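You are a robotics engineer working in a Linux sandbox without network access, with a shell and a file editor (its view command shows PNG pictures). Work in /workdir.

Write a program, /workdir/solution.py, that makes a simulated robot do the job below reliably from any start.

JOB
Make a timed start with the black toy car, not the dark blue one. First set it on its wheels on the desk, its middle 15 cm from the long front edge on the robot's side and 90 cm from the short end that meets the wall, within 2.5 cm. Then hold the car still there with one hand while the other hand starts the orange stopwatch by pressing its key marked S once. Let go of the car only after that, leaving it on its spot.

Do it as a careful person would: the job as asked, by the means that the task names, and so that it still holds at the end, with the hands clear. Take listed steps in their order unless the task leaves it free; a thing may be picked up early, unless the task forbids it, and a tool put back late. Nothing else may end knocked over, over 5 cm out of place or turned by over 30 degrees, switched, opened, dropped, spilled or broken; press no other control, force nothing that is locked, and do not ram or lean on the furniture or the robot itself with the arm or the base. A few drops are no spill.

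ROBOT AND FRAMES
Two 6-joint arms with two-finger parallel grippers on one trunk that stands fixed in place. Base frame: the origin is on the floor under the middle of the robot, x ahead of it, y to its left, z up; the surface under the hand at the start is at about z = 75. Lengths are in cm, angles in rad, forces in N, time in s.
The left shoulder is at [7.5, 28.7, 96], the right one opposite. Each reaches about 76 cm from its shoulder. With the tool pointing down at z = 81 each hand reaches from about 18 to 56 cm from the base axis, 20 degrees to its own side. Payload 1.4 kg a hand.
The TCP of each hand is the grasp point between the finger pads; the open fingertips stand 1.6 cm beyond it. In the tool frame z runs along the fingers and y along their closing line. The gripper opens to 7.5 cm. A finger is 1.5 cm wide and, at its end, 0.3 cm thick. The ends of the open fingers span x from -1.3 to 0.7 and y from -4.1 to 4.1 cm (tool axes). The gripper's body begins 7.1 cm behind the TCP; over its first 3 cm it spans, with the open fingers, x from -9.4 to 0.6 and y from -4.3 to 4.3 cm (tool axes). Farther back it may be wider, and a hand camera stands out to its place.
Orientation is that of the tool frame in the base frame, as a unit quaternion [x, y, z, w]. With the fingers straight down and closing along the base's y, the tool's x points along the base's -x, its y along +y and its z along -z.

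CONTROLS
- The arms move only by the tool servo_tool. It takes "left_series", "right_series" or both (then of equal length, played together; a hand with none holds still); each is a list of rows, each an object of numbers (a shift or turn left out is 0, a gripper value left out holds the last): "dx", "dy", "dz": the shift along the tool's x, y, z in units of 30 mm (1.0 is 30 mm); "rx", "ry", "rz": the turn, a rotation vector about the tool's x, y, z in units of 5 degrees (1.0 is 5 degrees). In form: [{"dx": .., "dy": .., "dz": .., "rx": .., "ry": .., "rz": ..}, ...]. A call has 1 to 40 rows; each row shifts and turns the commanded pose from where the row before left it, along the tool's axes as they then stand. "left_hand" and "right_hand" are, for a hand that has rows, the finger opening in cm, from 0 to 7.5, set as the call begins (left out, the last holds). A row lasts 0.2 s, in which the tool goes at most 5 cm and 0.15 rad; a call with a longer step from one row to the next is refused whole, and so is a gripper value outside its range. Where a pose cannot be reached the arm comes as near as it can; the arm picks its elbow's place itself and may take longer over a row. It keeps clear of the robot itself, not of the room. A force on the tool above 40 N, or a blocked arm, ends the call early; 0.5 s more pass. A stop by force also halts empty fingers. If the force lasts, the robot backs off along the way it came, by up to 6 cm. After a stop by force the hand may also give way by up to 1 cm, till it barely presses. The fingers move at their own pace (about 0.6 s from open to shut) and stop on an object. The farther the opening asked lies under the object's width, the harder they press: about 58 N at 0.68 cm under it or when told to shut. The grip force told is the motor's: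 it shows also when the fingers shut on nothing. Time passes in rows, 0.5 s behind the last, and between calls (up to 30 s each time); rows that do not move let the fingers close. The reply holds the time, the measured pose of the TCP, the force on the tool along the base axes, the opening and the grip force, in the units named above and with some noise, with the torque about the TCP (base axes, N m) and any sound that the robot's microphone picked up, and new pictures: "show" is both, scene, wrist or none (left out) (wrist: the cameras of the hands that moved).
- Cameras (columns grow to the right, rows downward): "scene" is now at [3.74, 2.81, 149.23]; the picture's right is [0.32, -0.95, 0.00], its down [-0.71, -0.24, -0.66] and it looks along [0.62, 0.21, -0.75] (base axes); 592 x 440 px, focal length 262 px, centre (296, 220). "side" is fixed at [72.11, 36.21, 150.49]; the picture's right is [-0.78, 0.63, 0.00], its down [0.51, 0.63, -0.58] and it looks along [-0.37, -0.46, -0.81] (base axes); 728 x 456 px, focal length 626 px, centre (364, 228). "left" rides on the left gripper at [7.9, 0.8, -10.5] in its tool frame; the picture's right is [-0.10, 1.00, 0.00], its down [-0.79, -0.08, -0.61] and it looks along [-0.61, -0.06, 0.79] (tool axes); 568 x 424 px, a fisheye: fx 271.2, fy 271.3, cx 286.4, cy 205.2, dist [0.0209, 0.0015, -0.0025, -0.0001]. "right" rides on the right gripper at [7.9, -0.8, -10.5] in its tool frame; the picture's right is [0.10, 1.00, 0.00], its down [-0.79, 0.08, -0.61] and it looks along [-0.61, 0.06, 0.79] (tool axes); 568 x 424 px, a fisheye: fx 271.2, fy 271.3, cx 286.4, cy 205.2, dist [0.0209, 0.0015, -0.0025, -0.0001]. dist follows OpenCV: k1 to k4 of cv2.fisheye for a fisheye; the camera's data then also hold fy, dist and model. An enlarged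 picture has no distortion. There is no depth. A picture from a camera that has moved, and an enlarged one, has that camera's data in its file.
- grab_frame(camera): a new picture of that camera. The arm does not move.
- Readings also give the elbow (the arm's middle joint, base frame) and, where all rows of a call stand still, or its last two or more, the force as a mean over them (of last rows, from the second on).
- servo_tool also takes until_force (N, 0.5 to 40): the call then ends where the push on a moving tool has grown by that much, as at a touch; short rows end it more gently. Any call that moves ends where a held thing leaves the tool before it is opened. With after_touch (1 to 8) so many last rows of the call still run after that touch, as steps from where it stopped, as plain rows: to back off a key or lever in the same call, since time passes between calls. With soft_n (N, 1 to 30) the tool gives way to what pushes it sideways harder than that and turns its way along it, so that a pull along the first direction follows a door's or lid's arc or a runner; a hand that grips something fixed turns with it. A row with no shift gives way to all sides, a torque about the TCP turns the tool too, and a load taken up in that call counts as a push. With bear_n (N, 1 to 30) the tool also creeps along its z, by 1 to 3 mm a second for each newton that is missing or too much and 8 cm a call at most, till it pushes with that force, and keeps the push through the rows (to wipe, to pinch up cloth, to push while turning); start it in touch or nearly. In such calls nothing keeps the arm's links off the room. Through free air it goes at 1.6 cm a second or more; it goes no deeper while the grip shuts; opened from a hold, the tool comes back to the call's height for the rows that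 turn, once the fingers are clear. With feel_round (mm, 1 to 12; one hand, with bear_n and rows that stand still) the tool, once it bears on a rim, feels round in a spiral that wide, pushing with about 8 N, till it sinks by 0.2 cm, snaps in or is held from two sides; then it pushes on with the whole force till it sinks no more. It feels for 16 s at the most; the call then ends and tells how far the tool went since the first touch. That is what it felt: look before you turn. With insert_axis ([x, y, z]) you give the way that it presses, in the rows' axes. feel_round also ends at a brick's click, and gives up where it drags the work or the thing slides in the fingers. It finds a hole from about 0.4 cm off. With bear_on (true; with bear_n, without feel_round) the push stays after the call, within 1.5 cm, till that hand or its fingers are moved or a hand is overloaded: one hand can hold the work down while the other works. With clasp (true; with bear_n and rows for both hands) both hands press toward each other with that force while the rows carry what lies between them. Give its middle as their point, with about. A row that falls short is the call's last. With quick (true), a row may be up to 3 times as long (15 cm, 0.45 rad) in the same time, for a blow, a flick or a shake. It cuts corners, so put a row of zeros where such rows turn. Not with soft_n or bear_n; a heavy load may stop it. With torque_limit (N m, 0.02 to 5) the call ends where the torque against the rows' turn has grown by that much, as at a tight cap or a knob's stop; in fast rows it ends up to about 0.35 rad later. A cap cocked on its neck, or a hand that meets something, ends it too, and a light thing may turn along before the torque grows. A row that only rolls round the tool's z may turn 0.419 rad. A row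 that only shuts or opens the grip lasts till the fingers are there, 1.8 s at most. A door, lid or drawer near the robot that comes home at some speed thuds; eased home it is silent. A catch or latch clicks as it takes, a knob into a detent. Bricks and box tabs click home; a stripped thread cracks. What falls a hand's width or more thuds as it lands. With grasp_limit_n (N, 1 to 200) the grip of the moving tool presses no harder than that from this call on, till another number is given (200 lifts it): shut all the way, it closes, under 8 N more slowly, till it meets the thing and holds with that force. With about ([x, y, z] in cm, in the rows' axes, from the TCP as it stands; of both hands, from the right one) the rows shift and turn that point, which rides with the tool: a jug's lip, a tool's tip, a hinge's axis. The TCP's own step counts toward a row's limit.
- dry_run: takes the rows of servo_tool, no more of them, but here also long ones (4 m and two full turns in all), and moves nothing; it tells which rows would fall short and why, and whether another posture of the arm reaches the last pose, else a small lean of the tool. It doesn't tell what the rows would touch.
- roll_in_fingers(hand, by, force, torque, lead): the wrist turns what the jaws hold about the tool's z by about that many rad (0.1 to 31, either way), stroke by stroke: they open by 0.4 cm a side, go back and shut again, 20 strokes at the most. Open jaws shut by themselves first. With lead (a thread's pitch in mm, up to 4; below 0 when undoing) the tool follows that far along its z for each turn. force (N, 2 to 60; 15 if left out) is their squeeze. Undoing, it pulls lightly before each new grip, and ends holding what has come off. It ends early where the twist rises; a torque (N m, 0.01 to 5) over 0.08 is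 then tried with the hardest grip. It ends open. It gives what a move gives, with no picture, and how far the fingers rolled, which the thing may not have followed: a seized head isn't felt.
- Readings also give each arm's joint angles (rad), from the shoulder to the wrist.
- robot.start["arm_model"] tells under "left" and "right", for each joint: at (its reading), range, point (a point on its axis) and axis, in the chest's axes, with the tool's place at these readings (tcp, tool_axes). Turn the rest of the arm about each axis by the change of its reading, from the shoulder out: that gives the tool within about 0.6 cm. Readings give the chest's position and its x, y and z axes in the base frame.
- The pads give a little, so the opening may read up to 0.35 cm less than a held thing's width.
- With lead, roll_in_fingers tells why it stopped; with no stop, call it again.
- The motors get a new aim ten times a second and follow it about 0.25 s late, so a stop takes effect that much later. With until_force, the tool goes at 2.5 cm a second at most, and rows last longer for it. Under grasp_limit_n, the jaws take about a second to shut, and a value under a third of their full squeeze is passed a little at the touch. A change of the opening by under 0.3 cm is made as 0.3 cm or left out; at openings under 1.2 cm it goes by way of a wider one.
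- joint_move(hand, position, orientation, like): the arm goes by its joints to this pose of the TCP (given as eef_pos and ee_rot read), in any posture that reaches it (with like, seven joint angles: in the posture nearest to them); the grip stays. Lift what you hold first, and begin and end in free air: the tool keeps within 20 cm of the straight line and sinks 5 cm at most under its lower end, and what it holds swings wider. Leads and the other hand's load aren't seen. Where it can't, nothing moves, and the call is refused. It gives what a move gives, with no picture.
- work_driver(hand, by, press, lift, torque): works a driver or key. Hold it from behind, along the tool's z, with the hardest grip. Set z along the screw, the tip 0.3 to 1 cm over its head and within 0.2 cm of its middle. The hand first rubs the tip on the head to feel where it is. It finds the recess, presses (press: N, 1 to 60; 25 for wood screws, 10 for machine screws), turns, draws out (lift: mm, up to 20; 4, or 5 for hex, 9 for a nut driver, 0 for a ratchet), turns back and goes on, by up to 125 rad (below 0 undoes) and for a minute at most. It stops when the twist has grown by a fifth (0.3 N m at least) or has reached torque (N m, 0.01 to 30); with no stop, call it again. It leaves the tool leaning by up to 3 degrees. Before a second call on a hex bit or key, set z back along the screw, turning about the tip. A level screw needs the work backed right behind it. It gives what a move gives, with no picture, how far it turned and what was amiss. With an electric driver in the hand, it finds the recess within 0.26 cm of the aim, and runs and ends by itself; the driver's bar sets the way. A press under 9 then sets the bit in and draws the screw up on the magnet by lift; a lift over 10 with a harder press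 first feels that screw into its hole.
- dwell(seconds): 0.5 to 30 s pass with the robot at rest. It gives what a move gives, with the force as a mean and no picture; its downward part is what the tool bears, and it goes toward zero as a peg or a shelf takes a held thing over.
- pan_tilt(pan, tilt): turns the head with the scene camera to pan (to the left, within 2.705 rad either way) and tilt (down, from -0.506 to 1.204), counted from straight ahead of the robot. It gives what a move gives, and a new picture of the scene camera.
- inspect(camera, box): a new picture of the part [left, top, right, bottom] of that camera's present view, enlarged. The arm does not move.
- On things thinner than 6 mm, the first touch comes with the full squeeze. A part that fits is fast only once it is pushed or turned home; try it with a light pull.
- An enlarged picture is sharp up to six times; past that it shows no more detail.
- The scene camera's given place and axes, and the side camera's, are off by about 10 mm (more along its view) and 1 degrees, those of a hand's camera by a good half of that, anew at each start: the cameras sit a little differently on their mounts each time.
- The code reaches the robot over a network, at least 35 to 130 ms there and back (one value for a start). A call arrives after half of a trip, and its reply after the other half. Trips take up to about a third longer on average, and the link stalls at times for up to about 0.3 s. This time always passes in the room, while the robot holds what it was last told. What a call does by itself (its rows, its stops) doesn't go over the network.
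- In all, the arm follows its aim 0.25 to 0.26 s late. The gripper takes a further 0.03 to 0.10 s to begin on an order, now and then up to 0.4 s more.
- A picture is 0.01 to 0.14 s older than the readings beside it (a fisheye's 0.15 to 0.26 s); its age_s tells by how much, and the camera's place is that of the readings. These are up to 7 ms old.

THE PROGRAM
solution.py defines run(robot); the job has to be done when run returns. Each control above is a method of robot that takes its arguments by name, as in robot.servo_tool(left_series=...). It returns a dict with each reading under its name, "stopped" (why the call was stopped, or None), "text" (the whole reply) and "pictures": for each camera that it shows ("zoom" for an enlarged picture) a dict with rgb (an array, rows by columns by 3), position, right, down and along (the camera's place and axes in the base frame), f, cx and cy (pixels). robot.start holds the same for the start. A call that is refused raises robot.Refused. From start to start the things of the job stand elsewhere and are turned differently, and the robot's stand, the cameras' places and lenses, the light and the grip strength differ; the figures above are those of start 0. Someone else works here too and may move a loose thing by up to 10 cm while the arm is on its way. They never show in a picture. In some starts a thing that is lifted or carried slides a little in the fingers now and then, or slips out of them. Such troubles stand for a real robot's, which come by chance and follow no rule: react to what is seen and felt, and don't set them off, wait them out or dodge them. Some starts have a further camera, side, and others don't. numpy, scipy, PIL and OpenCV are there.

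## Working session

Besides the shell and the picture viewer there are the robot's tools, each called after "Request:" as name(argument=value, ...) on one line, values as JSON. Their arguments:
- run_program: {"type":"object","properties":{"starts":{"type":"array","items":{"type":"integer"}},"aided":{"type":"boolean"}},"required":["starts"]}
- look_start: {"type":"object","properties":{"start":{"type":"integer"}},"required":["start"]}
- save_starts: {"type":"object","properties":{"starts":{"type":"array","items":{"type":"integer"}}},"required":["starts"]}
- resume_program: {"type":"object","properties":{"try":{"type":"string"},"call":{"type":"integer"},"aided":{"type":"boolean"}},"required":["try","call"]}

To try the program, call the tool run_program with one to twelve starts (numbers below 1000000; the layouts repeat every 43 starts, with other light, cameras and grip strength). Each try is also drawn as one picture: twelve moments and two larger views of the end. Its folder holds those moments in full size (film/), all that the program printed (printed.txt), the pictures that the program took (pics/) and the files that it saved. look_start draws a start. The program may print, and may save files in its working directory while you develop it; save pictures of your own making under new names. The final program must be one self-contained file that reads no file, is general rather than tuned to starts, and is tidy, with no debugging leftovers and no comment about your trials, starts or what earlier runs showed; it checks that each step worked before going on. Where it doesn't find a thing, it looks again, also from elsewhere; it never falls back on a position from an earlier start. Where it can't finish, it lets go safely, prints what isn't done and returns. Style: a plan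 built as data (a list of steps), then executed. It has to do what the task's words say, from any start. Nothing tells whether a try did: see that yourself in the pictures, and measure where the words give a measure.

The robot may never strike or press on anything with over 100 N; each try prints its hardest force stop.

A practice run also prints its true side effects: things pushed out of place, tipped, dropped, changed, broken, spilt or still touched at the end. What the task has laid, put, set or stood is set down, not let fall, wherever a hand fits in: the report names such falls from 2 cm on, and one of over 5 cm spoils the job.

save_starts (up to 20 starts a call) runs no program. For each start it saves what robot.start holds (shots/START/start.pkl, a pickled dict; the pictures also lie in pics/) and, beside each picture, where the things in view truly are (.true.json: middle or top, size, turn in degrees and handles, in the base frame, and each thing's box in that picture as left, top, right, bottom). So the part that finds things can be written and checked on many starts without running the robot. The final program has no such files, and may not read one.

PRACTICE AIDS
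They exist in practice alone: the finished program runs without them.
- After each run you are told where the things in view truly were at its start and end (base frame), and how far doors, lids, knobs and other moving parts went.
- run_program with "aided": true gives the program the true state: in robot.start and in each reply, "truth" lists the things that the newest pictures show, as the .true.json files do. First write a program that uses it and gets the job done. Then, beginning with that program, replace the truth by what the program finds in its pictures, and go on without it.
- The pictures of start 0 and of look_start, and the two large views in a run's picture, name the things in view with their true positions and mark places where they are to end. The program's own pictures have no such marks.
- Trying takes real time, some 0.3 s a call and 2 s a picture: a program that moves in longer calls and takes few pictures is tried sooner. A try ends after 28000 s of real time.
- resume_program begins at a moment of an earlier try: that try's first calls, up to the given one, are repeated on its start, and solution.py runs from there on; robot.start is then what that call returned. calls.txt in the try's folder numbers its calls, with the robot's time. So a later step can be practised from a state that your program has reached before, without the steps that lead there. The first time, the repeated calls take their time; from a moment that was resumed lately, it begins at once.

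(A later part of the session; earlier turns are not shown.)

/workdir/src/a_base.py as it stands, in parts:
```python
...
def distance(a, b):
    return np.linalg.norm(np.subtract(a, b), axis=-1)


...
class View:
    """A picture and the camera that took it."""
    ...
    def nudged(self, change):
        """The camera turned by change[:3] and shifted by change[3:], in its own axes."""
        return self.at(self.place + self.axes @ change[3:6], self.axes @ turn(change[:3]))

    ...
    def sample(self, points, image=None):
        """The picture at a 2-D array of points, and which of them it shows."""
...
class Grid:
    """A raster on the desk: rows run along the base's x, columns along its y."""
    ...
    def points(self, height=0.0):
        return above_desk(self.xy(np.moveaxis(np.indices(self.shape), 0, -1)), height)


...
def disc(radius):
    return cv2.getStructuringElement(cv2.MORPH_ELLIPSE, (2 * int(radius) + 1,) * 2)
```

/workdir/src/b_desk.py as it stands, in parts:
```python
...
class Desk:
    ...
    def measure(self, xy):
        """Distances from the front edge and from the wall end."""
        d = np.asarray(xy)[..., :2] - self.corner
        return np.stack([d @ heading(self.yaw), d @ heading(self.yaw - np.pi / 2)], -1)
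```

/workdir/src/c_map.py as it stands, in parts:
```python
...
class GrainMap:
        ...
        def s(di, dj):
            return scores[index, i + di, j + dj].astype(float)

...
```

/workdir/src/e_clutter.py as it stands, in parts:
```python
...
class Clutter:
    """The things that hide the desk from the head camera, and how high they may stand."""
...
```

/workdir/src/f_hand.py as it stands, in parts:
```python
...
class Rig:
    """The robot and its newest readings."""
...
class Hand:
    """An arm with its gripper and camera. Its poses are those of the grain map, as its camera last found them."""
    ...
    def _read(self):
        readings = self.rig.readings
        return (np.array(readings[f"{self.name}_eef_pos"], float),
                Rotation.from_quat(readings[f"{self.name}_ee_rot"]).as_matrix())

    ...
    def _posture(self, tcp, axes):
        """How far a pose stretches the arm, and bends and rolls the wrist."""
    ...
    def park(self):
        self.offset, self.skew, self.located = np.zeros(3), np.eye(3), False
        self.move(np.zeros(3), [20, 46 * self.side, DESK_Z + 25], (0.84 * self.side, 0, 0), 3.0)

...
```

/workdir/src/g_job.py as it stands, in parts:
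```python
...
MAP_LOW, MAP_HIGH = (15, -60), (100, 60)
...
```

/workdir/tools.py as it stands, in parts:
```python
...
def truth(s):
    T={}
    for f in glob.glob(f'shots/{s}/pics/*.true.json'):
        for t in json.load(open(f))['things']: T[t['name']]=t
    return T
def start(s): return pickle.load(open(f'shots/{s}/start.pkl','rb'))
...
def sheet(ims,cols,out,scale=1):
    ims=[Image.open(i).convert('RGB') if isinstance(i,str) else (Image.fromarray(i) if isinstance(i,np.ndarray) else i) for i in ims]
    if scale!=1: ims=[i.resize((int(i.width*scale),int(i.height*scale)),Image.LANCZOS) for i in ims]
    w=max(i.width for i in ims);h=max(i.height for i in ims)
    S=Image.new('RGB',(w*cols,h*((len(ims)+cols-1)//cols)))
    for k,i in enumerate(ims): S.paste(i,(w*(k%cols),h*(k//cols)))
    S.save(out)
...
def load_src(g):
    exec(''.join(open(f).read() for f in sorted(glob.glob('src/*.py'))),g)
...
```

```bash
cd /workdir && cat src/a_base.py src/e_clutter.py; cat dbg.txt build.sh o.sh; cat tools.py
```

```text
import contextlib
import copy
import itertools
from collections import Counter, namedtuple

import cv2
import numpy as np
from scipy import ndimage
from scipy.optimize import least_squares, minimize
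from scipy.spatial.transform import Rotation

DESK_Z = 75.0
DESK_DEPTH, DESK_LENGTH = 75.7, 183.0
SPOT_FROM_FRONT, SPOT_FROM_WALL_END, SPOT_TOLERANCE = 15.0, 90.0, 2.5
UP = np.array([0.0, 0.0, 1.0])


class Unfinished(Exception):
    """A step of the job could not be done."""


# ---------------------------------------------------------------- geometry

def turn(vector):
    return Rotation.from_rotvec(vector).as_matrix()


def turn_vector(matrix):
    return Rotation.from_matrix(matrix).as_rotvec()


def heading(angle):
    return np.array([np.cos(angle), np.sin(angle)])


def unit(v):
    return v / np.maximum(np.linalg.norm(v, axis=-1, keepdims=True), 1e-9)


def distance(a, b):
    return np.linalg.norm(np.subtract(a, b), axis=-1)


def wrapped(angle):
    return (angle + np.pi) % (2 * np.pi) - np.pi


def above_desk(xy, height=0.0):
    xy = np.asarray(xy, float)
    return np.concatenate([xy, np.full(xy.shape[:-1] + (1,), DESK_Z + height)], -1)


def placed(points, pose):
    """A thing's own points (z from the desk up) for its pose (x, y, yaw)."""
    return np.asarray(points, float) @ turn(pose[2] * UP).T + above_desk(pose[:2])


class View:
    """A picture and the camera that took it."""

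    def __init__(self, picture):
        self.rgb = np.ascontiguousarray(picture["rgb"], np.uint8)
        self.place = np.array(picture["position"], float)
        axes = np.column_stack([picture["right"], picture["down"], picture["along"]])
        self.axes = Rotation.from_matrix(axes).as_matrix()
        self.focal = np.array([picture["f"], picture.get("fy", picture["f"])], float)
        self.centre = np.array([picture["cx"], picture["cy"]], float) - 0.5
        self.dist = np.array(picture["dist"], float) if picture.get("model") == "fisheye" else None

    def at(self, place, axes):
        other = copy.copy(self)
        other.place, other.axes = place, axes
        return other

    def nudged(self, change):
        """The camera turned by change[:3] and shifted by change[3:], in its own axes."""
        return self.at(self.place + self.axes @ change[3:6], self.axes @ turn(change[:3]))

    def _bend(self, angle):
        return 1 + sum(k * angle ** (2 * i + 2) for i, k in enumerate(self.dist))

    def project(self, points):
        v = (np.asarray(points, float) - self.place) @ self.axes
        if self.dist is None:
            flat = v[..., :2] / np.maximum(v[..., 2:], 1e-3)
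        else:
            angle = np.arctan2(np.linalg.norm(v[..., :2], axis=-1, keepdims=True), v[..., 2:])
            angle = np.minimum(angle, 1.6)
            flat = unit(v[..., :2]) * angle * self._bend(angle)
        return flat * self.focal + self.centre

    def rays(self, pixels):
        flat = (np.asarray(pixels, float) - self.centre) / self.focal
        if self.dist is None:
            v = np.concatenate([flat, np.ones_like(flat[..., :1])], -1)
        else:
            angle = bent = np.linalg.norm(flat, axis=-1, keepdims=True)
            for _ in range(5):
                angle = bent / self._bend(angle)
            v = np.concatenate([unit(flat) * np.sin(angle), np.cos(angle)], -1)
        return unit(v) @ self.axes.T

    def hit(self, pixels, height=0.0):
        """Where the pixels' rays meet the level plane that high over the desk."""
        ray = self.rays(pixels)
        return self.place + ray * (DESK_Z + height - self.place[2]) / np.minimum(ray[..., 2:], -1e-3)

    def shows(self, pixels, margin=2):
        rows, cols = self.rgb.shape[:2]
        seen = np.all((pixels >= margin) & (pixels <= np.array([cols, rows]) - 1 - margin), -1)
        if self.dist is not None:
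            seen &= np.linalg.norm((pixels - self.centre) / self.focal, axis=-1) < 1.03
        return seen

    def sample(self, points, image=None):
        """The picture at a 2-D array of points, and which of them it shows."""
        pixels = np.clip(self.project(points), -1e4, 1e4).astype(np.float32)
        image = self.rgb if image is None else image
        values = cv2.remap(np.asarray(image, np.float32), pixels, None, cv2.INTER_LINEAR,
                           borderMode=cv2.BORDER_REPLICATE)
        return values, self.shows(pixels)


class Grid:
    """A raster on the desk: rows run along the base's x, columns along its y."""

    def __init__(self, low, high, cell):
        self.low, self.cell = np.array(low, float), cell
        self.shape = tuple(np.round((np.array(high) - self.low) / cell).astype(int))

    def xy(self, index):
        return self.low + np.asarray(index, float) * self.cell

    def index(self, xy):
        return (np.asarray(xy, float)[..., :2] - self.low) / self.cell

    def points(self, height=0.0):
        return above_desk(self.xy(np.moveaxis(np.indices(self.shape), 0, -1)), height)


def blur(image, sigma):
    return cv2.GaussianBlur(np.asarray(image, np.float32), (0, 0), sigma)


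def disc(radius):
    return cv2.getStructuringElement(cv2.MORPH_ELLIPSE, (2 * int(radius) + 1,) * 2)


# ---------------------------------------------------------------- what else lies on the desk

class Clutter:
    """The things that hide the desk from the head camera, and how high they may stand."""

    def __init__(self, views, low, high):
        self.grid = Grid(low, high, 0.2)
        self.eye = views[0].place
        marked, self.dark, self.seen = np.zeros((3,) + self.grid.shape, bool)
        for view in views:
            rgb, seen = view.sample(self.grid.points(), cv2.medianBlur(view.rgb, 7))
            if not seen.any():
                continue
            shade = np.log(rgb + 25)
            step = ndimage.morphological_gradient(shade, (3, 3, 1)).max(-1)
            edges = ndimage.binary_propagation(step > 0.22, mask=step > 0.13)
            self.dark |= seen & (rgb[..., 0] < 0.42 * np.percentile(rgb[seen, 0], 60))
            self.seen |= seen
            marked |= edges & ndimage.binary_erosion(seen)
        solid = ndimage.binary_fill_holes(cv2.morphologyEx(np.uint8(marked | self.dark), cv2.MORPH_CLOSE, disc(2)))
        self.covered = cv2.morphologyEx(np.uint8(solid), cv2.MORPH_OPEN, disc(3))
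        self.height = self.gap = None

    def _behind(self, points):
        """The desk places that these points hide."""
        return self.eye[:2] + (points - self.eye)[..., :2] * (DESK_Z - self.eye[2]) / (points - self.eye)[..., 2:]

    def _read(self, layer, xy):
        index = np.clip(np.rint(self.grid.index(xy)).astype(int), 0, np.array(self.grid.shape) - 1)
        return layer[index[..., 0], index[..., 1]]

    def car_candidates(self):
        """Scores and rough poses of dark things with the car's size, the likeliest first."""
        yaws, scores = np.arange(0, np.pi, np.pi / 18), []
        covered, dark = np.float32(self.covered | ~self.seen), np.float32(self.dark)
        for yaw in yaws:
            gap = rounded_box(turned_cells(7, self.grid.cell, yaw), [CAR_LENGTH / 2, CAR_WIDTH / 2 + 0.3], 0.6)
            inside, ring = np.float32(gap < 0), np.float32((gap > 1.0) & (gap < 1.8))
            inside, ring = inside / inside.sum(), ring / ring.sum()
            scores.append(cv2.filter2D(covered, -1, 0.4 * inside - ring)
                          + np.minimum(cv2.filter2D(dark, -1, inside), 0.55))
        best, which = np.max(scores, 0), np.argmax(scores, 0)
        peaks = np.argwhere((best == ndimage.maximum_filter(best, int(7 / self.grid.cell))) & (best > 0.45))
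        shrink = 1 - CAR_HEIGHT / 3 / (self.eye[2] - DESK_Z)
        found = []
        for i, j in sorted(peaks, key=lambda p: -best[tuple(p)]):
            xy = self.eye[:2] + (self.grid.xy([i, j]) - self.eye[:2]) * shrink
            if all(distance(xy, pose[:2]) > 3 for _, pose in found):
                found.append((float(best[i, j]), np.r_[xy, yaws[which[i, j]]]))
        return found

    def measure(self, car):
        """Works out heights and free room, leaving the car itself out."""
        own = np.zeros(self.grid.shape, np.uint8)
        cells = self.grid.index(self._behind(placed(np.vstack([CAR_BODY, CAR_CABIN]), car)))
        cv2.fillConvexPoly(own, cv2.convexHull(np.rint(cells[:, ::-1]).astype(np.int32)), 1)
        others = cv2.morphologyEx(self.covered & (1 - cv2.dilate(own, disc(6))), cv2.MORPH_OPEN, disc(4)) > 0
        self.height, standing = np.zeros(self.grid.shape), np.ones(self.grid.shape, bool)
        for level in np.arange(0.5, 20):
            standing &= self._read(others, self._behind(self.grid.points(level)))
            self.height += standing
        self.gap = ndimage.distance_transform_edt(self.height < 2) * self.grid.cell

    def room(self, xy):
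        """The distance to the nearest thing."""
        return self._read(self.gap, xy)

    def top(self, xy, radius):
        """How high things may stand within radius of these places."""
        ring = np.array([r * radius * heading(a) for r in (0.5, 1) for a in np.arange(8) * np.pi / 4] + [(0, 0)])
        return self._read(self.height, np.asarray(xy)[..., None, :2] + ring).max(-1)

    def intrusion(self, points):
        """How deep a set of points may reach into things."""
        return np.maximum(DESK_Z + self.top(points, 2.0) + 1.0 - points[..., 2], 0).max(-1)


class Route:
    """The cheapest ways over the desk to any of the goal cells."""

    STEPS = np.array([(i, j) for i in (-1, 0, 1) for j in (-1, 0, 1) if i or j])

    def __init__(self, grid, goal, room):
        self.grid = grid
        self.toll = 1 + 40 * np.clip(1 - room / 3.0, 0, None) ** 2
        self.cost = np.pad(np.where(goal, 0.0, np.inf), 1, constant_values=np.inf)
        inner, before = self.cost[1:-1, 1:-1], None
        while not np.array_equal(inner, before):
            before = inner.copy()
            for step in self.STEPS:
                beside = np.roll(self.cost, -step, (0, 1))[1:-1, 1:-1]
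                np.minimum(inner, beside + self.toll * np.linalg.norm(step), out=inner)

    def ahead(self, xy, stride):
        """The place one stride farther along the way, and whether it is a goal."""
        cell = np.clip(np.rint(self.grid.index(xy)).astype(int), 0, np.array(self.grid.shape) - 1)
        if not np.isfinite(self.cost[tuple(cell + 1)]):
            raise Unfinished("there is no way for the car")
        while self.cost[tuple(cell + 1)] > 0 and distance(self.grid.xy(cell), xy[:2]) < stride:
            onward = self.cost[tuple((cell + 1 + self.STEPS).T)]
            cell = cell + self.STEPS[np.argmin(onward + self.toll[tuple(cell)] * np.linalg.norm(self.STEPS, axis=1))]
        return self.grid.xy(cell), self.cost[tuple(cell + 1)] == 0

import pickle, traceback
np.set_printoptions(precision=2,suppress=True,linewidth=200)
_f=open('out.txt','w'); _G=dict(T={},calls=[],ims=[],job=None,views=[])
def note(*a):
    _f.write(' '.join(map(str,a))+'\n');_f.flush()
def dbg_call(c,a,r):
    for t in r.get('truth') or []: _G['T'][t['name']]=t
    _G['calls'].append((c,{k:v for k,v in r.items()}))
    if c=='servo_tool':
        x=[l for l in r['text'].splitlines() if not l.startswith(('left','right','chest','head','clock'))]
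        if r['stopped'] or x: note('   text',r['stopped'],x)
def dbg_desk(j):
    _G['job']=j; note('desk',j.desk.spot,np.degrees(j.desk.yaw),j.desk.dbg[0])
def _true(n):
    T=_G['T']
    if n not in T or 'oak desk' not in T: return np.full(3,np.nan)
    cor=np.array(T['oak desk']['centre'][:2])+[-37.85,91.5]; p=T[n]['centre']
    return np.r_[_G['job'].desk.point(p[0]-cor[0],cor[1]-p[1]),p[2]]
def dbg_things(j):
    note('car',j.car,_true('black toy car'),'watch',j.watch,_true('stopwatch'))
def dbg_look(h,m):
    note(' look',h.name[0],'fit %.1f/%d'%m.dbg[:2],'pinch',h.where(PINCH),'cmd',h.command[0]-h._read()[0],np.degrees(turn_vector(h.command[1]@h._read()[1].T)).round(1),'F',h.rig.readings[h.name+'_wrist_force'])
def _keep(im,h,v,label):
    c=v.project(h.where([0.5,0,1.5])); im=cv2.getRectSubPix(im,(300,240),(float(round(c[0]))+.5,float(round(c[1]))-19.5))
    cv2.putText(im,'%d %s'%(len(_G['ims']),label),(2,14),0,.5,(255,0,0),2); _G['ims'].append(im)
def dbg_car(j,h,v,free,p,q,b):
    t=_true('black toy car'); T=_G['T'].get('black toy car',{})
    note('   car#%d'%len(_G['ims']),p[:2],'%.0f'%np.degrees(p[2]),'q%.2f b%.2f'%(q,b),*(['err',p[:2]-t[:2],'z',t[2],T.get('yaw'),T.get('tilt')] if T else []))
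    im=v.rgb.copy(); o=car_outline(v,p); im[o>cv2.erode(o,disc(1))]=(0,255,0); f=np.uint8(free); im[f>cv2.erode(f,disc(1))]=(255,255,0)
    _keep(im,h,v,'q%.2f'%q); _G['views'].append((vars(v),free,j.car.copy(),np.r_[t[:2],np.radians(T.get('yaw',0))+j.desk.yaw]))
def dbg_watch(j,h,v,free,p,q):
    note('   watch#%d'%len(_G['ims']),p,'q%.2f'%q,'keyerr',(placed(KEY_S,p)-_true('stopwatch start-stop key'))[:2],'tip-key',h.where(PRESSING_POINT)-placed(KEY_S,p))
    im=v.rgb.copy()
    for x in (placed(KEY_S,p),h.where(PRESSING_POINT)): cv2.circle(im,tuple(int(round(a)) for a in v.project(x)),2,(0,255,0),-1)
    _keep(im,h,v,'q%.2f'%q); 
def dbg_press(j,h):
    for F in (0.9,0.4,0.4,0.4,0.5,0.5):
        h._follow([(h.command[0]-F*UP,h.command[1])],0.3); j.see_watch(h); note('PRESS',F,_G['T'].get('stopwatch start-stop key',{}).get('now'))
def dbg_display(j):
    for i in range(2):
        j.see_watch(j.presser); j.rig.call('dwell',seconds=1)
def dbg_end(j):
    note('END',j.rig.readings['clock'],len(_G['calls']))
    pickle.dump(_G['calls'],open('log.pkl','wb')); pickle.dump(_G['views'],open('views.pkl','wb')); pickle.dump(_G['ims'],open('ims.pkl','wb'))
#!/bin/bash
cd /workdir
if [ "$1" = final ]; then cat src/*.py | grep -v '#DBG$' > solution.py; else cat src/*.py dbg.txt > solution.py; fi
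python -m py_compile solution.py
#!/bin/bash
# o.sh RUN from [to]
sed -n "/== $2/,/== ${3:-NONE}/p" runs/$1/out.txt | sed 's/  */ /g; s/\[ /[/g; s/ \]/]/g' | cut -c1-200
import json,pickle,glob,numpy as np
def truth(s):
    T={}
    for f in glob.glob(f'shots/{s}/pics/*.true.json'):
        for t in json.load(open(f))['things']: T[t['name']]=t
    return T
def start(s): return pickle.load(open(f'shots/{s}/start.pkl','rb'))
from PIL import Image
def sheet(ims,cols,out,scale=1):
    ims=[Image.open(i).convert('RGB') if isinstance(i,str) else (Image.fromarray(i) if isinstance(i,np.ndarray) else i) for i in ims]
    if scale!=1: ims=[i.resize((int(i.width*scale),int(i.height*scale)),Image.LANCZOS) for i in ims]
    w=max(i.width for i in ims);h=max(i.height for i in ims)
    S=Image.new('RGB',(w*cols,h*((len(ims)+cols-1)//cols)))
    for k,i in enumerate(ims): S.paste(i,(w*(k%cols),h*(k//cols)))
    S.save(out)
def log(run):
    return pickle.load(open(f'runs/{run}/log.pkl','rb'))
def pic(r): return list(r['pictures'].values())[0]
def load_src(g):
    exec(''.join(open(f).read() for f in sorted(glob.glob('src/*.py'))),g)
np.set_printoptions(precision=2,suppress=True,linewidth=200)
```

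```bash
cd /workdir && cat src/d_things.py; ls runs 2>/dev/null | tail -5; ls
```

```text
# ---------------------------------------------------------------- the car and the stopwatch

def both_sides(points):
    return np.array([(x, side * y, z) for x, y, z in points for side in (1, -1)])


CAR_LENGTH, CAR_WIDTH, CAR_HEIGHT = 7.6, 3.0, 1.97
CAR_BODY = both_sides([(-3.8, 1.25, 0.45), (-3.7, 1.15, 1.25), (-2.3, 1.5, 0.2), (-2.3, 1.45, 1.3), (2.4, 1.5, 0.2),
                       (2.2, 1.45, 1.25), (3.3, 1.35, 0.4), (3.3, 1.25, 1.05), (3.8, 0.95, 0.45), (3.8, 0.9, 0.85)])
CAR_CABIN = both_sides([(-2.2, 1.3, 1.35), (-1.0, 1.0, 1.93), (0.3, 1.0, 1.93), (1.6, 1.3, 1.3)])
BLUE_PAINT = 0.17  # fit_car rates the dark blue car above this
WATCH_FACE = 1.67
KEY_S = np.array([1.2, -1.8, 1.9])  # right of the key marked 0, below the display
DISPLAY_MIDDLE, DISPLAY_HALF = np.array([0.0, 1.4]), np.array([2.22, 0.92])


def climb(merit, start, steps):
    """The nearby pose with the highest merit."""
    simplex = np.vstack([start, start + np.diag(steps)])
    found = minimize(lambda p: -merit(p), start, method="Nelder-Mead",
                     options=dict(initial_simplex=simplex, xatol=0.005, fatol=1e-5, maxfev=250))
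    return found.x, -found.fun


def outline(view, hulls):
    """The pixels that these convex solids cover."""
    mask = np.zeros(view.rgb.shape[:2], np.uint8)
    for hull in hulls:
        pixels = np.rint(np.clip(view.project(hull), -2000, 2000) * 16).astype(np.int32)
        cv2.fillConvexPoly(mask, cv2.convexHull(pixels), 1, shift=4)
    return mask


def car_outline(view, pose):
    return outline(view, [placed(CAR_BODY, pose), placed(CAR_CABIN, pose)])


def rounded_box(points, half, radius):
    """Signed distance from a rounded rectangle."""
    q = np.abs(points) - half + radius
    return np.linalg.norm(np.maximum(q, 0), axis=-1) + np.minimum(q.max(-1), 0) - radius


def turned_cells(reach, cell, yaw):
    """A square kernel's cells, in the axes of a thing turned by yaw."""
    n = int(reach / cell)
    return (np.moveaxis(np.indices((2 * n + 1,) * 2), 0, -1) - n) * cell @ turn(yaw * UP)[:2, :2]


def fit_car(view, guess, usable=None):
    """The car's pose near a guess, how well its outline fits (0 to 1) and how blue its paint is."""
    usable = np.ones(view.rgb.shape[:2], bool) if usable is None else usable
    rough = car_outline(view, guess)
    size = np.sqrt(rough.sum())
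    around = (cv2.dilate(rough, disc(size / 3 + 1)) > rough) & usable
    if (rough * usable).sum() < 150 or around.sum() < 150:
        return guess, 0.0, 0.0
    rgb = blur(view.rgb, 0.7)
    wood = np.percentile(rgb[around], 65, axis=0)
    warmth = (rgb[..., 0] - rgb[..., 2]) / (rgb.sum(-1) + 40)
    wood_warmth = (wood[0] - wood[2]) / (wood.sum() + 40)
    dark = np.clip((0.62 - rgb[..., 0] / wood[0]) / 0.24, 0, 1)
    brown = np.clip((warmth / max(wood_warmth, 0.14) - 0.3) / 0.4, 0, 1)
    brown *= np.clip((rgb[..., 0] / wood[0] - 0.16) / 0.16, 0, 1)
    matt = blur(brown * around, size / 4) / (blur(np.maximum(brown, 1 - dark) * around, size / 4) + 1e-3)
    shine = (1 - dark) * (1 - brown) * (0.7 * matt ** 2 - 0.1)
    evidence = (dark * (1 - brown) - brown * (1 - 0.8 * dark) + shine) * usable

    def merit(pose):
        return cv2.sumElems(evidence * car_outline(view, pose))[0] / size ** 2

    pose = climb(merit, guess, [0.8, 0.8, 0.2])[0]
    pose = max((climb(merit, pose + [0, 0, flip], [0.2, 0.2, 0.05]) for flip in (0, np.pi)), key=lambda f: f[1])[0]
    inside = car_outline(view, pose)
    ring = (cv2.dilate(inside, disc(size / 4 + 2)) > cv2.dilate(inside, disc(size / 12 + 1))) & usable
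    inside = (inside > 0) & usable
    if inside.sum() < 100 or ring.sum() < 100:
        return guess, 0.0, 0.0
    black = dark * (1 - brown)
    quality = min(1.0, 2.2 * black[inside].mean()) - (brown * (1 - dark))[inside].mean() - 1.5 * black[ring].mean()
    paint = inside & (outline(view, [placed(CAR_CABIN, pose)]) == 0) & (dark > 0.8)
    tint = (rgb[..., 2] - rgb[..., 1]) / (rgb[..., 2] + rgb[..., 1] + 20)
    return pose, float(quality), float(np.percentile(tint[paint], 85)) if paint.any() else 0.0


def watch_pattern(points):
    """1 on the stopwatch's orange face, 0 on its rim, display and keys; and what belongs to it at all."""
    keys = np.linalg.norm(np.stack([np.abs(points[..., 0]), points[..., 1]], -1) - KEY_S[:2], axis=-1) - 0.75
    face = rounded_box(points, [2.8, 3.65], 1.6)
    depth = np.minimum.reduce([-face, keys, rounded_box(points - DISPLAY_MIDDLE, DISPLAY_HALF, 0.05)])
    return np.clip(0.5 + depth / 0.2, 0, 1).astype(np.float32), face < 0.2


def orange(view):
    rgb = view.rgb.astype(np.float32)
    return (rgb[..., 0] - (rgb[..., 1] + rgb[..., 2]) / 2) / (rgb[..., 0] + 60)


def fit_watch(view, guess, usable=None):
    """The stopwatch's pose near a guess and how well its face fits (a correlation)."""
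    cells = turned_cells(4.2, 0.08, 0.0)
    pattern, own = watch_pattern(cells)
    points = np.column_stack([cells[own], np.full(own.sum(), WATCH_FACE)])[None]
    usable = np.ones(view.rgb.shape[:2]) if usable is None else usable
    layers = np.dstack([blur(orange(view), 0.8), usable]).astype(np.float32)

    def merit(pose):
        values, seen = view.sample(placed(points, pose), layers)
        seen = seen[0] & (values[0, :, 1] > 0.5)
        if seen.mean() < 0.5 or values[0, seen, 0].std() < 1e-4:
            return -1.0
        return np.corrcoef(values[0, seen, 0], pattern[own][seen])[0, 1]

    return climb(merit, climb(merit, guess, [0.4, 0.4, 0.1])[0], [0.1, 0.1, 0.03])


def find_watch(view, grid, usable=None):
    """The best match for the stopwatch anywhere in a view."""
    values, seen = view.sample(grid.points(WATCH_FACE), blur(orange(view), 1.0))
    values = values * seen
    best = (-1.0, None)
    for yaw in np.arange(0, 2 * np.pi, np.pi / 18):
        pattern, own = watch_pattern(turned_cells(4.6, grid.cell, yaw))
        mean = np.float32(own / own.sum())
        kernel = (pattern - pattern[own].mean()) / pattern[own].std() * mean
        variance = cv2.filter2D(values ** 2, -1, mean) - cv2.filter2D(values, -1, mean) ** 2
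        score = cv2.filter2D(values, -1, kernel) / np.sqrt(np.maximum(variance, 0) + 0.02 ** 2) * seen
        if score.max() > best[0]:
            best = (score.max(), np.r_[grid.xy(np.unravel_index(score.argmax(), score.shape)), yaw])
    return fit_watch(view, best[1], usable)


def digits_change(earlier, later, pose):
    """Whether the stopwatch's display differs between two pictures from the same place."""
    points = placed(Grid(DISPLAY_MIDDLE - 0.9 * DISPLAY_HALF, DISPLAY_MIDDLE + 0.9 * DISPLAY_HALF, 0.04)
                    .points(WATCH_FACE - DESK_Z), pose)
    a, b = (blur(view.sample(points)[0].mean(-1), 1.2) for view in (earlier, later))
    a, b = a - blur(a, 10), b - blur(b, 10)
    change = np.abs(a - b)
    note("digits", change.max(), np.median(change), a.std())  #DBG
    return change.max() > max(12 * np.median(change), 1.2 * a.std(), 6)
009_start20
010_start20
011_start14
011_start30
011_start7
__pycache__
build.sh
carviews.pkl
dbg.txt
exp_head.txt
head.txt
kin.py
loc.pkl
o.sh
pics
reach.py
runs
shots
show.py
solution.py
src
start0
t1.py
t2.py
tiles.pkl
tools.py
v
```

```bash
cd /workdir && cat > t3.py <<'E'
from tools import *
load_src(globals())
def note(*a): pass
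def dbg_call(*a): pass
class R:
    Refused=KeyError
    def __init__(s,n): s.start=start(n); s.n=n
    def servo_tool(s,**k):
        rows=k.get('left_series') or k.get('right_series')
        A=np.array([[r.get(x,0) for x in ('dx','dy','dz','rx','ry','rz')] for r in rows])
        d=np.linalg.norm(A[:,:3],axis=1)*3; a=np.radians(np.linalg.norm(A[:,3:],axis=1)*5)
        if d.max()>4 or a.max()>0.14: print(s.n,list(k)[0],d.argmax(),d.max(),a.argmax(),a.max())
        return dict(stopped=None,text='')
import os
for n in sorted(map(int,os.listdir('shots'))):
    r=Rig(R(n))
    for h in ('left','right'):
        H=Hand(r,h); p=H._posture(*H.command); H.park()
        if p[1]>1.5 or p[0]>51: print(n,h,np.array(p),r.readings[h+'_joint angles'])
E
python t3.py | head -30
```

```text
0 left_series 4 2.894436716414001 0 0.172875950550096
0 left [41.05  1.66 -0.72] [0.719, 0.192, 0.0, 1.545, 1.405, 1.578, 0.719]
1 right [41.11  1.55  0.11] [0.113, 0.314, 0.0, 1.541, 1.29, 1.566, 0.113]
2 right [40.83  1.53  0.33] [0.333, 0.309, 0.0, 1.557, 1.278, 1.566, 0.333]
3 left_series 11 2.8307175300078837 0 0.15171023083373578
3 left [41.9   1.66 -0.75] [0.749, 0.253, 0.0, 1.489, 1.396, 1.562, 0.747]
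4 right [38.99  1.5   0.27] [0.272, 0.222, 0.0, 1.67, 1.244, 1.562, 0.272]
5 left [41.55  1.59 -0.55] [0.557, 0.297, 0.0, 1.511, 1.33, 1.574, 0.553]
5 right_series 6 2.9204887511261837 0 0.2043526534963207
5 right [40.95  1.68  0.48] [0.478, 0.169, 0.0, 1.55, 1.419, 1.566, 0.48]
6 left [41.74  1.55 -0.79] [0.796, 0.346, 0.0, 1.497, 1.288, 1.562, 0.792]
6 right [39.    1.5   0.14] [0.136, 0.229, 0.0, 1.67, 1.241, 1.564, 0.138]
7 left [41.79  1.54 -0.8 ] [0.801, 0.356, 0.0, 1.496, 1.285, 1.566, 0.798]
7 right [37.5   1.51  0.21] [0.208, 0.129, 0.0, 1.756, 1.25, 1.562, 0.208]
8 right_series 5 2.9806786664281733 0 0.21622308036709253
8 right [39.27  1.66  0.18] [0.176, 0.089, 0.0, 1.653, 1.398, 1.562, 0.176]
9 right [36.86  1.53  0.17] [0.169, 0.08, 0.0, 1.791, 1.267, 1.564, 0.171]
10 left [44.29  1.64 -0.84] [0.846, 0.447, 0.0, 1.319, 1.382, 1.578, 0.843]
11 left_series 11 2.9882948176443067 0 0.1444476893649723
11 left [41.2   1.64 -0.73] [0.735, 0.223, 0.0, 1.536, 1.379, 1.559, 0.731]
11 right_series 3 2.7152038779372436 0 0.1845733878200945
11 right [41.01  1.65  0.13] [0.127, 0.199, 0.0, 1.548, 1.393, 1.566, 0.129]
12 right [37.94  1.5   0.23] [0.229, 0.161, 0.0, 1.731, 1.237, 1.562, 0.23]
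13 left_series 8 2.9599008877504924 0 0.17015794817902152
13 left [43.43  1.69 -0.77] [0.777, 0.314, 0.0, 1.384, 1.436, 1.562, 0.773]
13 right [36.91  1.54 -0.73] [-0.738, 0.073, 0.0, 1.789, 1.276, 1.581, -0.733]
14 right_series 10 2.7340317759795965 0 0.2612937154903994
14 right [40.54  1.72  0.44] [0.443, 0.106, 0.0, 1.578, 1.463, 1.562, 0.436]
15 left_series 13 2.848562366450071 0 0.16873010051249557
15 left [44.08  1.7  -0.8 ] [0.798, 0.356, 0.0, 1.337, 1.442, 1.562, 0.796]
```

```bash
cd /workdir && ./o.sh 011_start7 draw_car_near clear_hands | head -60
```

```text
== draw_car_near 38.6
 look r fit 4.0/0 pinch [69.91 -26.69 82.43] cmd [-0.27 -0.17 -1.07] [0.2 0.7 0.] F [0.3, -0.3, 2.3]
 car#0 [66.64 -27.15] 299 q0.94 b0.07 err [0.5 -0.52] z 76.2 -62.0 0
 miss 2.8 [-1.41 0.36 -3.18] [117.98 0. -40.] [114.85 2.48 -37.48]
 look r fit 3.1/0 pinch [68.58 -26.27 79.13] cmd [-0.28 -0.22 -0.93] [0.1 0.5 0.3] F [-0.3, 0.0, 1.7]
 car#1 [66.66 -27.11] 299 q0.94 b0.06 err [0.52 -0.48] z 76.2 -62.0 0
 miss 2.8 [-0.04 -0. 0.19] [117.98 0. -40.] [117.59 0.24 -39.89]
 look r fit 2.1/9 pinch [68.14 -26.28 76.44] cmd [-1.95 -0.14 -2.28] [0.1 5.2 -0.7] F [4.4, 0.8, 1.0]
 car#2 [66.41 -26.96] 293 q0.96 b0.00 err [0.67 -0.32] z 76.1 -62.0 0
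 stride [-1. -0.] [0.14 0.22 -0.14] [121.15 -3.54 -44.64]
 look r fit 3.0/0 pinch [67.71 -26.29 80.02] cmd [0.3 -0.03 1.21] [0.2 -1.1 -0.1] F [0.0, 1.3, -3.0]
 car#3 [65.93 -27.1] 299 q0.95 b0.06 err [0.49 -0.46] z 76.2 -62.0 0
== grasp_car 69.7
 look r fit 5.8/0 pinch [65.01 -27.53 83.52] cmd [-0.13 -0.03 -0.71] [0. 0.6 -0.1] F [-9.2, -1.2, -0.4]
 car#4 [65.97 -27.1] 299 q0.96 b0.06 err [0.54 -0.46] z 76.2 -62.0 0
 miss 2.6 [0.59 0.4 -4.73] [118.94 0. -8.] [119.01 -2.05 -9.7]
 look r fit 4.6/0 pinch [65.37 -26.73 78.55] cmd [-0.1 -0.16 -0.68] [0.3 0.6 -0.1] F [-13.0, -1.2, 0.3]
 car#5 [65.92 -27.09] 299 q0.96 b0.05 err [0.49 -0.45] z 76.2 -62.0 0
 miss 2.6 [0.22 -0.38 0.24] [118.67 0. -8.] [119.24 -1. -8.92]
 look r fit 4.8/0 pinch [65.73 -27.14 78.71] cmd [-0.03 -0.1 -0.43] [0.4 0.5 0.2] F [3.3, 1.6, 0.0]
 car#6 [65.93 -27.09] 299 q0.95 b0.05 err [0.49 -0.45] z 76.2 -62.0 0
 miss 2.6 [-0.08 0.04 0.07] [118.6 0. -8.] [118.49 -0.98 -9.82]
FAILED the car stands too far off for a grasp
== clear_hands 85.5
== draw_car_near 118.9
 look r fit 3.9/0 pinch [67.87 -27.7 82.29] cmd [-0.24 0.25 -0.98] [0.3 1. 0.4] F [-0.7, -0.6, 2.3]
 car#7 [65.31 -27.24] 298 q0.93 b0.07 err [0.15 0.42] z 76.2 -62.0 0
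 miss 2.8 [-0.69 1.25 -3.03] [117.97 0. -41.] [113.92 2.2 -37.83]
 look r fit 3.2/0 pinch [67.31 -25.62 79.3] cmd [-0.32 -0.16 -1.01] [-0. 0.6 0.3] F [-0.4, -0.1, 1.6]
 car#8 [65.31 -27.2] 298 q0.93 b0.06 err [0.15 0.46] z 76.2 -62.0 0
 miss 2.8 [-0.11 -0.74 0.03] [117.97 0. -41.] [118.13 0.44 -40.71]
 look r fit 3.0/0 pinch [67.18 -26.23 79.25] cmd [-0.29 -0.28 -0.92] [0. 0.8 0.1] F [-1.4, -0.5, 1.9]
 car#9 [65.25 -27.23] 300 q0.94 b0.06 err [0.09 0.43] z 76.2 -62.0 0
 miss 2.8 [-0.05 -0.13 0.09] [117.97 0. -41.] [118.24 -0.18 -41.13]
 look r fit 2.1/9 pinch [67.48 -26.36 76.18] cmd [-1.14 -0.21 -2.1] [-0.2 3. -0.3] F [-0.1, -0.9, 3.0]
 car#10 [65.61 -27.21] 293 q0.96 b0.00 err [0.35 0.54] z 76.2 -62.0 0
 stride [0. 0.] [0.02 0.02 -0.11] [119.43 -1.67 -42.75]
 look r fit 3.1/0 pinch [67.11 -26.38 79.91] cmd [0.31 -0.09 1.02] [0.1 -0.6 -0.1] F [0.6, 1.0, -2.1]
 car#11 [65.28 -27.35] 299 q0.94 b0.06 err [0.12 0.4] z 76.2 -62.0 0
== grasp_car 150.3
 look r fit 5.9/0 pinch [64.44 -27.53 83.54] cmd [-0.22 -0.03 -0.8] [-0.2 0.9 0.2] F [-9.5, -1.0, 0.5]
 car#12 [65.3 -27.36] 299 q0.95 b0.05 err [0.14 0.4] z 76.2 -62.0 0
 miss 2.6 [0.48 0.15 -4.76] [118.51 0. -8.] [118.6 -1.93 -10.16]
 look r fit 4.6/0 pinch [64.67 -27.09 78.3] cmd [-0.08 -0.07 -0.29] [0.3 0.4 0.] F [-1.9, -0.2, 0.4]
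 car#13 [65.24 -27.35] 298 q0.95 b0.05 err [0.08 0.41] z 76.2 -62.0 0
 miss 2.6 [0.25 -0.28 0.48] [118.16 0. -8.] [119.08 -1.07 -8.68]
 look r fit 4.7/0 pinch [64.94 -27.24 79.11] cmd [-0.18 -0.2 -0.65] [0.3 0.7 0.1] F [-0.8, 1.0, 0.8]
 car#14 [65.25 -27.34] 298 q0.95 b0.05 err [0.09 0.42] z 76.2 -62.0 0
 miss 2.6 [-0.07 -0.13 -0.33] [117.88 0. -8.] [118.17 -0.84 -9.78]
FAILED the car stands too far off for a grasp
== clear_hands 166.4
== draw_car_near 194.5
 look r fit 4.0/0 pinch [69.02 -27.6 82.58] cmd [-0.33 0.06 -1.19] [0.2 0.6 0.4] F [-1.4, -0.2, 1.7]
 car#15 [65.86 -27.34] 299 q0.93 b0.08 err [0.55 -0.46] z 76.2 -62.0 0
 miss 2.8 [-1.3 1.06 -3.33] [117.85 0. -40.] [113.88 2.44 -37.52]
 look r fit 3.0/0 pinch [67.85 -25.98 78.98] cmd [-0.4 -0.16 -0.92] [0.3 0.5 0.2] F [-1.7, 0.7, 1.5]
 car#16 [65.82 -27.34] 299 q0.94 b0.06 err [0.51 -0.46] z 76.2 -62.0 0
 miss 2.8 [-0.16 -0.5 0.34] [117.85 0. -40.] [118.52 -0.17 -39.83]
 look r fit 3.2/0 pinch [67.75 -26.53 79.39] cmd [-0.44 -0.08 -0.96] [0.2 0.8 0.1] F [0.6, 0.0, 1.9]
 car#17 [65.84 -27.35] 299 q0.94 b0.06 err [0.54 -0.47] z 76.2 -62.0 0
```

```bash
cd /workdir && python -c "
from tools import *
m=start(0)['arm_model']['right']
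for j in m['joints'] if 'joints' in m else m: print(j)
print({k:v for k,v in m.items() if k!='joints'})
"; cat reach.py | head -50; cat kin.py | head -40
```

```text
at
range
point
axis
slides
tcp
tool_axes
{'at': [0.36704, 0.36966, 0.0, 1.58249, 1.20061, 1.56504, 0.36634], 'range': [[-2.58309, 3.01942], [-1.53589, 2.05949], [0.0, 0.0], [0.03491, 3.05433], [-1.53589, 1.53589], [0.03491, 3.10669], [-2.05949, 2.05949]], 'point': [[6.0, -30.0, -4.09], [7.87, -29.28, 0.0], [7.87, -29.28, 0.0], [16.77, -25.86, 24.62], [40.08, -16.89, 21.07], [43.69, -15.51, 13.62], [39.96, -16.92, 10.14]], 'axis': [[0.0, 0.0, 1.0], [-0.3589, 0.9334, 0.0], [0.0, 0.0, 0.0], [-0.3589, 0.9334, 0.0], [-0.3589, 0.9334, 0.0], [-0.9333, -0.3589, 0.0112], [-0.0125, 0.0014, -0.9999]], 'slides': [False, False, False, False, False, False, False], 'tcp': [35.39, -16.91, -2.91], 'tool_axes': [[-0.9999, -0.0007, 0.0125], [-0.0007, 1.0, 0.0014], [-0.0125, 0.0014, -0.9999]]}
import numpy as np
from scipy.spatial.transform import Rotation as Rot
def frames(yaw,beta,sig):
    # yaw: heading the fingers lean to; beta lean; sig roll of closing axis about horizontal heading axis
    R0=np.diag([-1.,1,-1])
    return Rot.from_euler('ZXY',np.c_[yaw,sig,-beta],degrees=True).as_matrix()@R0
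def ik(p,R,base=np.array([6,-30.])):
    x,y,z=R[...,0],R[...,1],R[...,2]
    W=p-16.63*z-4.4*x
    h=np.arctan2(W[:,1]-base[1],W[:,0]-base[0]); r=np.c_[np.cos(h),np.sin(h),0*h]; n=np.c_[-np.sin(h),np.cos(h),0*h]
    zn=(z*n).sum(1); a=z-zn[:,None]*n; a/=np.linalg.norm(a,axis=1)[:,None]
    J4=W-7.4*a; J2=np.r_[base,96.02]+2*r
    D=np.linalg.norm(J4-J2,axis=1)
    u=np.cross(n,a)  # tool x at q6=0
    q6=np.arctan2((np.cross(u,x)*z).sum(1),(u*x).sum(1))
    return D,np.arcsin(zn),q6
if __name__=='__main__':
    g=np.array(np.meshgrid(np.arange(-180,180,4),np.arange(-72,73,3),np.arange(-60,61,3))).reshape(3,-1)
    R=frames(*g)
    cam=R@np.array([7.9,0,-10.5]); camh=cam[:,2]+1.5
    for car in [(62.1,-30),(67.3,-32.9),(65.7,-20.3),(65.7,-13.8),(72.2,-23.5),(65.7,-7.7),(70.8,-14.2),(68.5,-5.1),(74.7,-12.2),(76.3,-12.6)]:
        D,q5,q6=ik(np.r_[car,76.7],R)
        ok=(D<50.8)&(abs(q6)<2.0)&(abs(q5)<1.4)&(camh>5)
        phi=(g[0]+62+90)%180-90
        print(car,'R %.1f'%np.hypot(car[0]-6,car[1]+30))
        for pm in [2,15,30,45,90]:
            m=ok&(abs(phi)<=pm)
            if m.any():
                i=np.where(m)[0][np.argmin(abs(g[2][m])+0.01*abs(g[1][m]))]
                print('   phi<=',pm,g[:,i],'camh %.1f q5 %.2f q6 %.2f'%(camh[i],q5[i],q6[i]))
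import numpy as np
from scipy.spatial.transform import Rotation as Rot
from scipy.optimize import least_squares
class Arm:
    def __init__(s,m,chest):
        s.idx=[0,1,3,4,5,6]
        s.at=np.array(m['at'])[s.idx]; s.rng=np.array(m['range'])[s.idx]
        s.pt=np.array(m['point'])[s.idx]+chest; s.ax=np.array(m['axis'])[s.idx]
        s.ax/=np.linalg.norm(s.ax,axis=1)[:,None]
        s.tcp=np.array(m['tcp'])+chest; s.R=np.array(m['tool_axes']).T
    def fk(s,q):
        R=np.eye(3);t=np.zeros(3);P=[];A=[]
        for i in range(6):
            P.append(R@s.pt[i]+t);A.append(R@s.ax[i])
            r=Rot.from_rotvec(s.ax[i]*(q[i]-s.at[i])).as_matrix()
            t=t+R@(s.pt[i]-r@s.pt[i]);R=R@r
        return R@s.tcp+t,R@s.R,np.array(P),np.array(A)
```

```bash
cd /workdir && python -c "
from tools import *
T=truth(20)
for k,t in T.items(): print(k,t.get('centre'),t.get('size'),t.get('yaw'))
load_src(globals())
tiles=pickle.load(open('tiles.pkl','rb')); print(type(tiles), list(tiles)[:8] if isinstance(tiles,dict) else len(tiles))
"; ls runs/010_start20/pics | head -12; ls runs/010_start20
```

```text
black toy car [76.3, -12.6, 76.2] [7.6, 3.0, 1.6] -62.0
oak desk [67.9, -13.5, 37.5] [75.7, 183.0, 75.0] 0.0
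stopwatch start-stop key [46.2, 8.2, 76.8] None None
stopwatch reset key [43.8, 8.2, 76.8] None None
stopwatch [45.0, 10.0, 75.8] [6.2, 8.0, 1.7] 0.0
portable drive [61.2, -13.7, 76.1] [12.8, 7.4, 2.1] 79.0
blue toy car [63.1, -3.7, 76.2] [7.6, 3.0, 1.6] -101.0
microphone mute key [61.8, 10.5, 92.5] None None
microphone head [61.8, 10.5, 87.0] None None
soft measuring tape [40.5, -49.2, 75.7] None None
desk microphone [61.8, 10.5, 80.0] [7.8, 7.8, 10.0] 0.0
top right desk drawer [52.3, 10.5, 61.4] None None
white bottle cap [72.5, 5.0, 76.0] [4.1, 4.0, 2.0] 0.0
<class 'list'> 7
000_left.json
000_left.png
000_right.json
000_right.png
000_scene.json
000_scene.png
000_side.json
000_side.png
004_scene.json
004_scene.png
005_scene.json
005_scene.png
calls.txt
film
film.png
ims.pkl
log.pkl
out.txt
pics
printed.txt
solution.py
views.pkl
```

```bash
cd /workdir && cat > t4.py <<'E'
from tools import *
load_src(globals())
def note(*a): pass
tl=pickle.load(open('tiles.pkl','rb'))
print([ (type(x), len(x)) for x in tl][:2], [type(y) for y in tl[0]])
for x in tl: print([y for y in x if isinstance(y,(int,str,np.ndarray)) and np.size(y)<5])
E
python t4.py
```

```text
[(<class 'tuple'>, 4), (<class 'tuple'>, 4)] [<class 'int'>, <class 'list'>, <class 'numpy.ndarray'>, <class 'numpy.ndarray'>]
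[7, array([ 65.46, -28.16])]
[14, array([ 74.7 , -19.97])]
[18, array([ 67.63, -12.91])]
[30, array([74.76, -6.87])]
[15, array([ 67.58, -10.49])]
[20, array([ 77.25, -11.15])]
[26, array([ 62.62, -24.86])]
```

```bash
cd /workdir && cat > t4.py <<'E'
from tools import *
load_src(globals())
def note(*a): pass
tl=pickle.load(open('tiles.pkl','rb'))
print(type(tl[0][1][0]), tl[0][2].shape, tl[0][3].shape)
def mk(v):
    if isinstance(v,dict) and 'position' in v: return View(v)
    w=View.__new__(View); w.__dict__.update(v); return w
ims=[]
for s,t,a,b in tl:
    if s not in (14,7): continue
    mount=a if a.size==6 else b
    t=[mk(v).nudged(mount) for v in t]
    g=Grid((30,-60),(85,20),0.12)
    im=np.zeros(g.shape+(3,),np.uint8)
    for v in t:
        rgb,seen=v.sample(g.points()); im[seen]=rgb[seen]
    c=Clutter(t,MAP_LOW,MAP_HIGH); car=a if a.size==2 else b; c.measure(np.r_[car,np.radians(-62)])
    h=c._read(c.height,g.points()); e=np.uint8(h>=2); im[e>cv2.erode(e,disc(1))]=(255,0,0)
    R=distance(g.points()[...,:2],[6,-30])
    for r in (52,56,60): im[np.abs(R-r)<0.07]=(0,255,0)
    ims.append(im[::-1,::-1])
sheet(ims,2,'v/a.png')
E
python t4.py
```

```text
<class 'dict'> (6,) (2,)
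```

View /workdir/v/a.png

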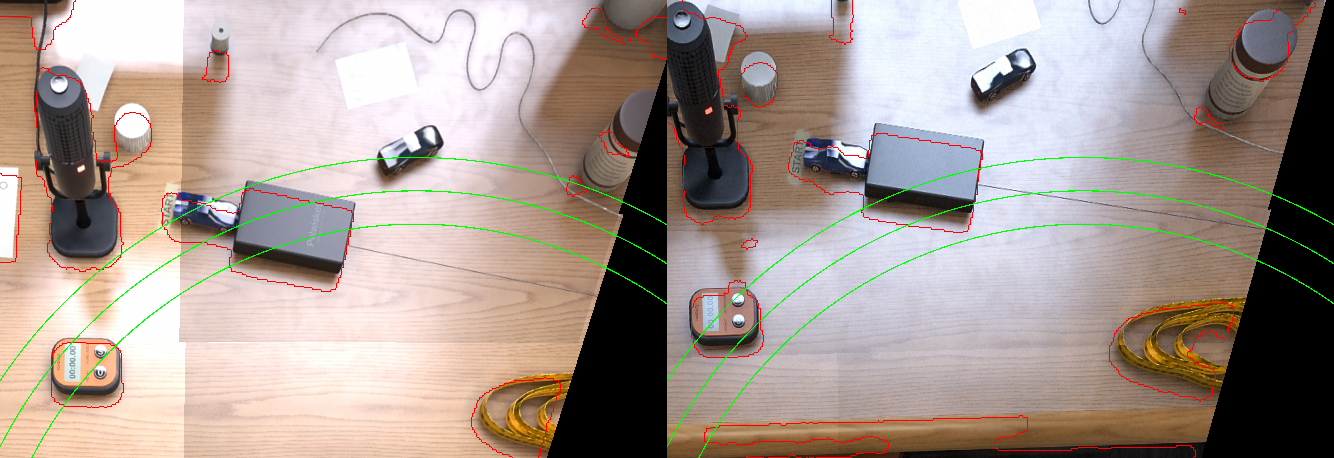

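```bash
cd /workdir && grep -B26 "did not get to its place" runs/011_start7/out.txt | grep -v "car#" | sed 's/  */ /g' | cut -c1-150; grep -B14 "did not come down" runs/011_start7/out.txt | grep -v "car#" | sed 's/  */ /g' | cut -c1-150
```

```text
 look r fit 5.8/0 pinch [ 64.67 -27.52 83.63] cmd [-0.33 -0.02 -0.95] [-0.4 0.8 0.2] F [-10.9, -1.6, -0.3]
 miss 2.6 [ 0.59 0.19 -4.85] [118.63 0. -8. ] [119.73 -1.48 -9.53]
 look r fit 4.6/0 pinch [ 65.46 -26.84 78.57] cmd [-0.27 -0.21 -0.67] [-0.1 0.5 0.3] F [-11.5, -0.9, 0.8]
 miss 2.6 [-0.22 -0.47 0.21] [118.33 0. -8. ] [119.01 -1.07 -9.16]
 look r fit 4.5/0 pinch [ 65.08 -27.34 78.03] cmd [-0.06 -0.17 0.05] [ 0.4 -0.1 0.1] F [10.3, 1.7, -0.6]
 miss 2.6 [0.27 0.07 0.75] [118.55 0. -8. ] [118.55 -0.54 -8.2 ]
 look r fit 4.8/0 pinch [ 65.54 -27.07 79.52] cmd [-0.34 -0.35 -0.71] [0.1 0.6 0.2] F [-1.4, 0.0, 0.4]
 miss 2.6 [-0.32 -0.24 -0.74] [118.55 0. -8. ] [118.61 -0.51 -9.88]
 look r fit 4.4/0 pinch [ 64.95 -27.26 77.61] cmd [ 0.01 -0.39 0.48] [-0.2 -0.5 -0. ] F [7.9, 1.6, 0.0]
 miss 2.6 [ 0.19 -0.03 1.17] [119.13 0. -8. ] [118.67 0.17 -8.09]
 look r fit 4.9/0 pinch [ 65.41 -27.26 80.07] cmd [-0.4 -0.43 -0.8 ] [-0.3 0.8 0.2] F [-7.3, -0.7, -0.2]
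 miss 2.6 [-0.23 -0.03 -1.29] [118.45 0. -8. ] [118.93 -0.8 -9.67]
 look r fit 4.6/0 pinch [ 64.81 -27.4 77.65] cmd [ 0.2 -0.31 0.34] [-0.2 -0.7 0.2] F [6.9, 1.0, 0.0]
 miss 2.6 [0.38 0.11 1.13] [119.04 0. -8. ] [118.5 0.05 -7.74]
 look r fit 4.8/0 pinch [ 65.49 -27.34 79.87] cmd [-0.22 -0.26 -0.73] [-0.2 0.6 0.3] F [-13.0, -1.0, -0.6]
 miss 2.6 [-0.23 0.04 -1.08] [118.1 0. -8. ] [119.14 -0.82 -9.64]
 look r fit 4.7/0 pinch [ 65.35 -27.33 78.69] cmd [-0.24 -0.21 -0.63] [-0.2 0.7 0.1] F [-0.1, 0.7, -1.2]
FAILED the right hand did not get to its place
== draw_car_near 274.8
== grasp_car 274.8
 look r fit 7.2/0 pinch [ 64.97 -27.71 82.24] cmd [-0.18 -0.24 -0.79] [ 0.1 0.8 -0.2] F [-9.2, -2.8, -0.1]
 miss 2.6 [ 0.17 0.18 -3.21] [118.18 -20. -8. ] [115.95 -19.39 -6.33]
 look r fit 5.1/0 pinch [ 64.82 -27.32 77.5 ] cmd [ 0.21 -0.28 0.59] [ 0.3 -0.6 0. ] F [8.5, 1.9, -1.1]
 miss 2.6 [ 0.27 -0.19 1.53] [118.36 -20. -8. ] [118.16 -19.5 -6.68]
 look r fit 6.0/0 pinch [ 65.27 -27.42 79.32] cmd [ 0.06 -0.35 0.29] [ 0.4 -0.3 0.1] F [6.9, 1.3, -1.3]
 miss 2.6 [-0.16 -0.08 -0.29] [117.71 -20. -8. ] [118.21 -20.17 -8.18]
 look r fit 5.4/0 pinch [ 65.69 -27.48 78. ] cmd [-0.43 -0.37 -1.18] [-0. 1.3 -0.2] F [0.0, -0.1, 1.3]
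 grasp miss [-0.61 -0.03 -1.57] 1.4315541934565728
FAILED the fingers did not come down beside the car
```

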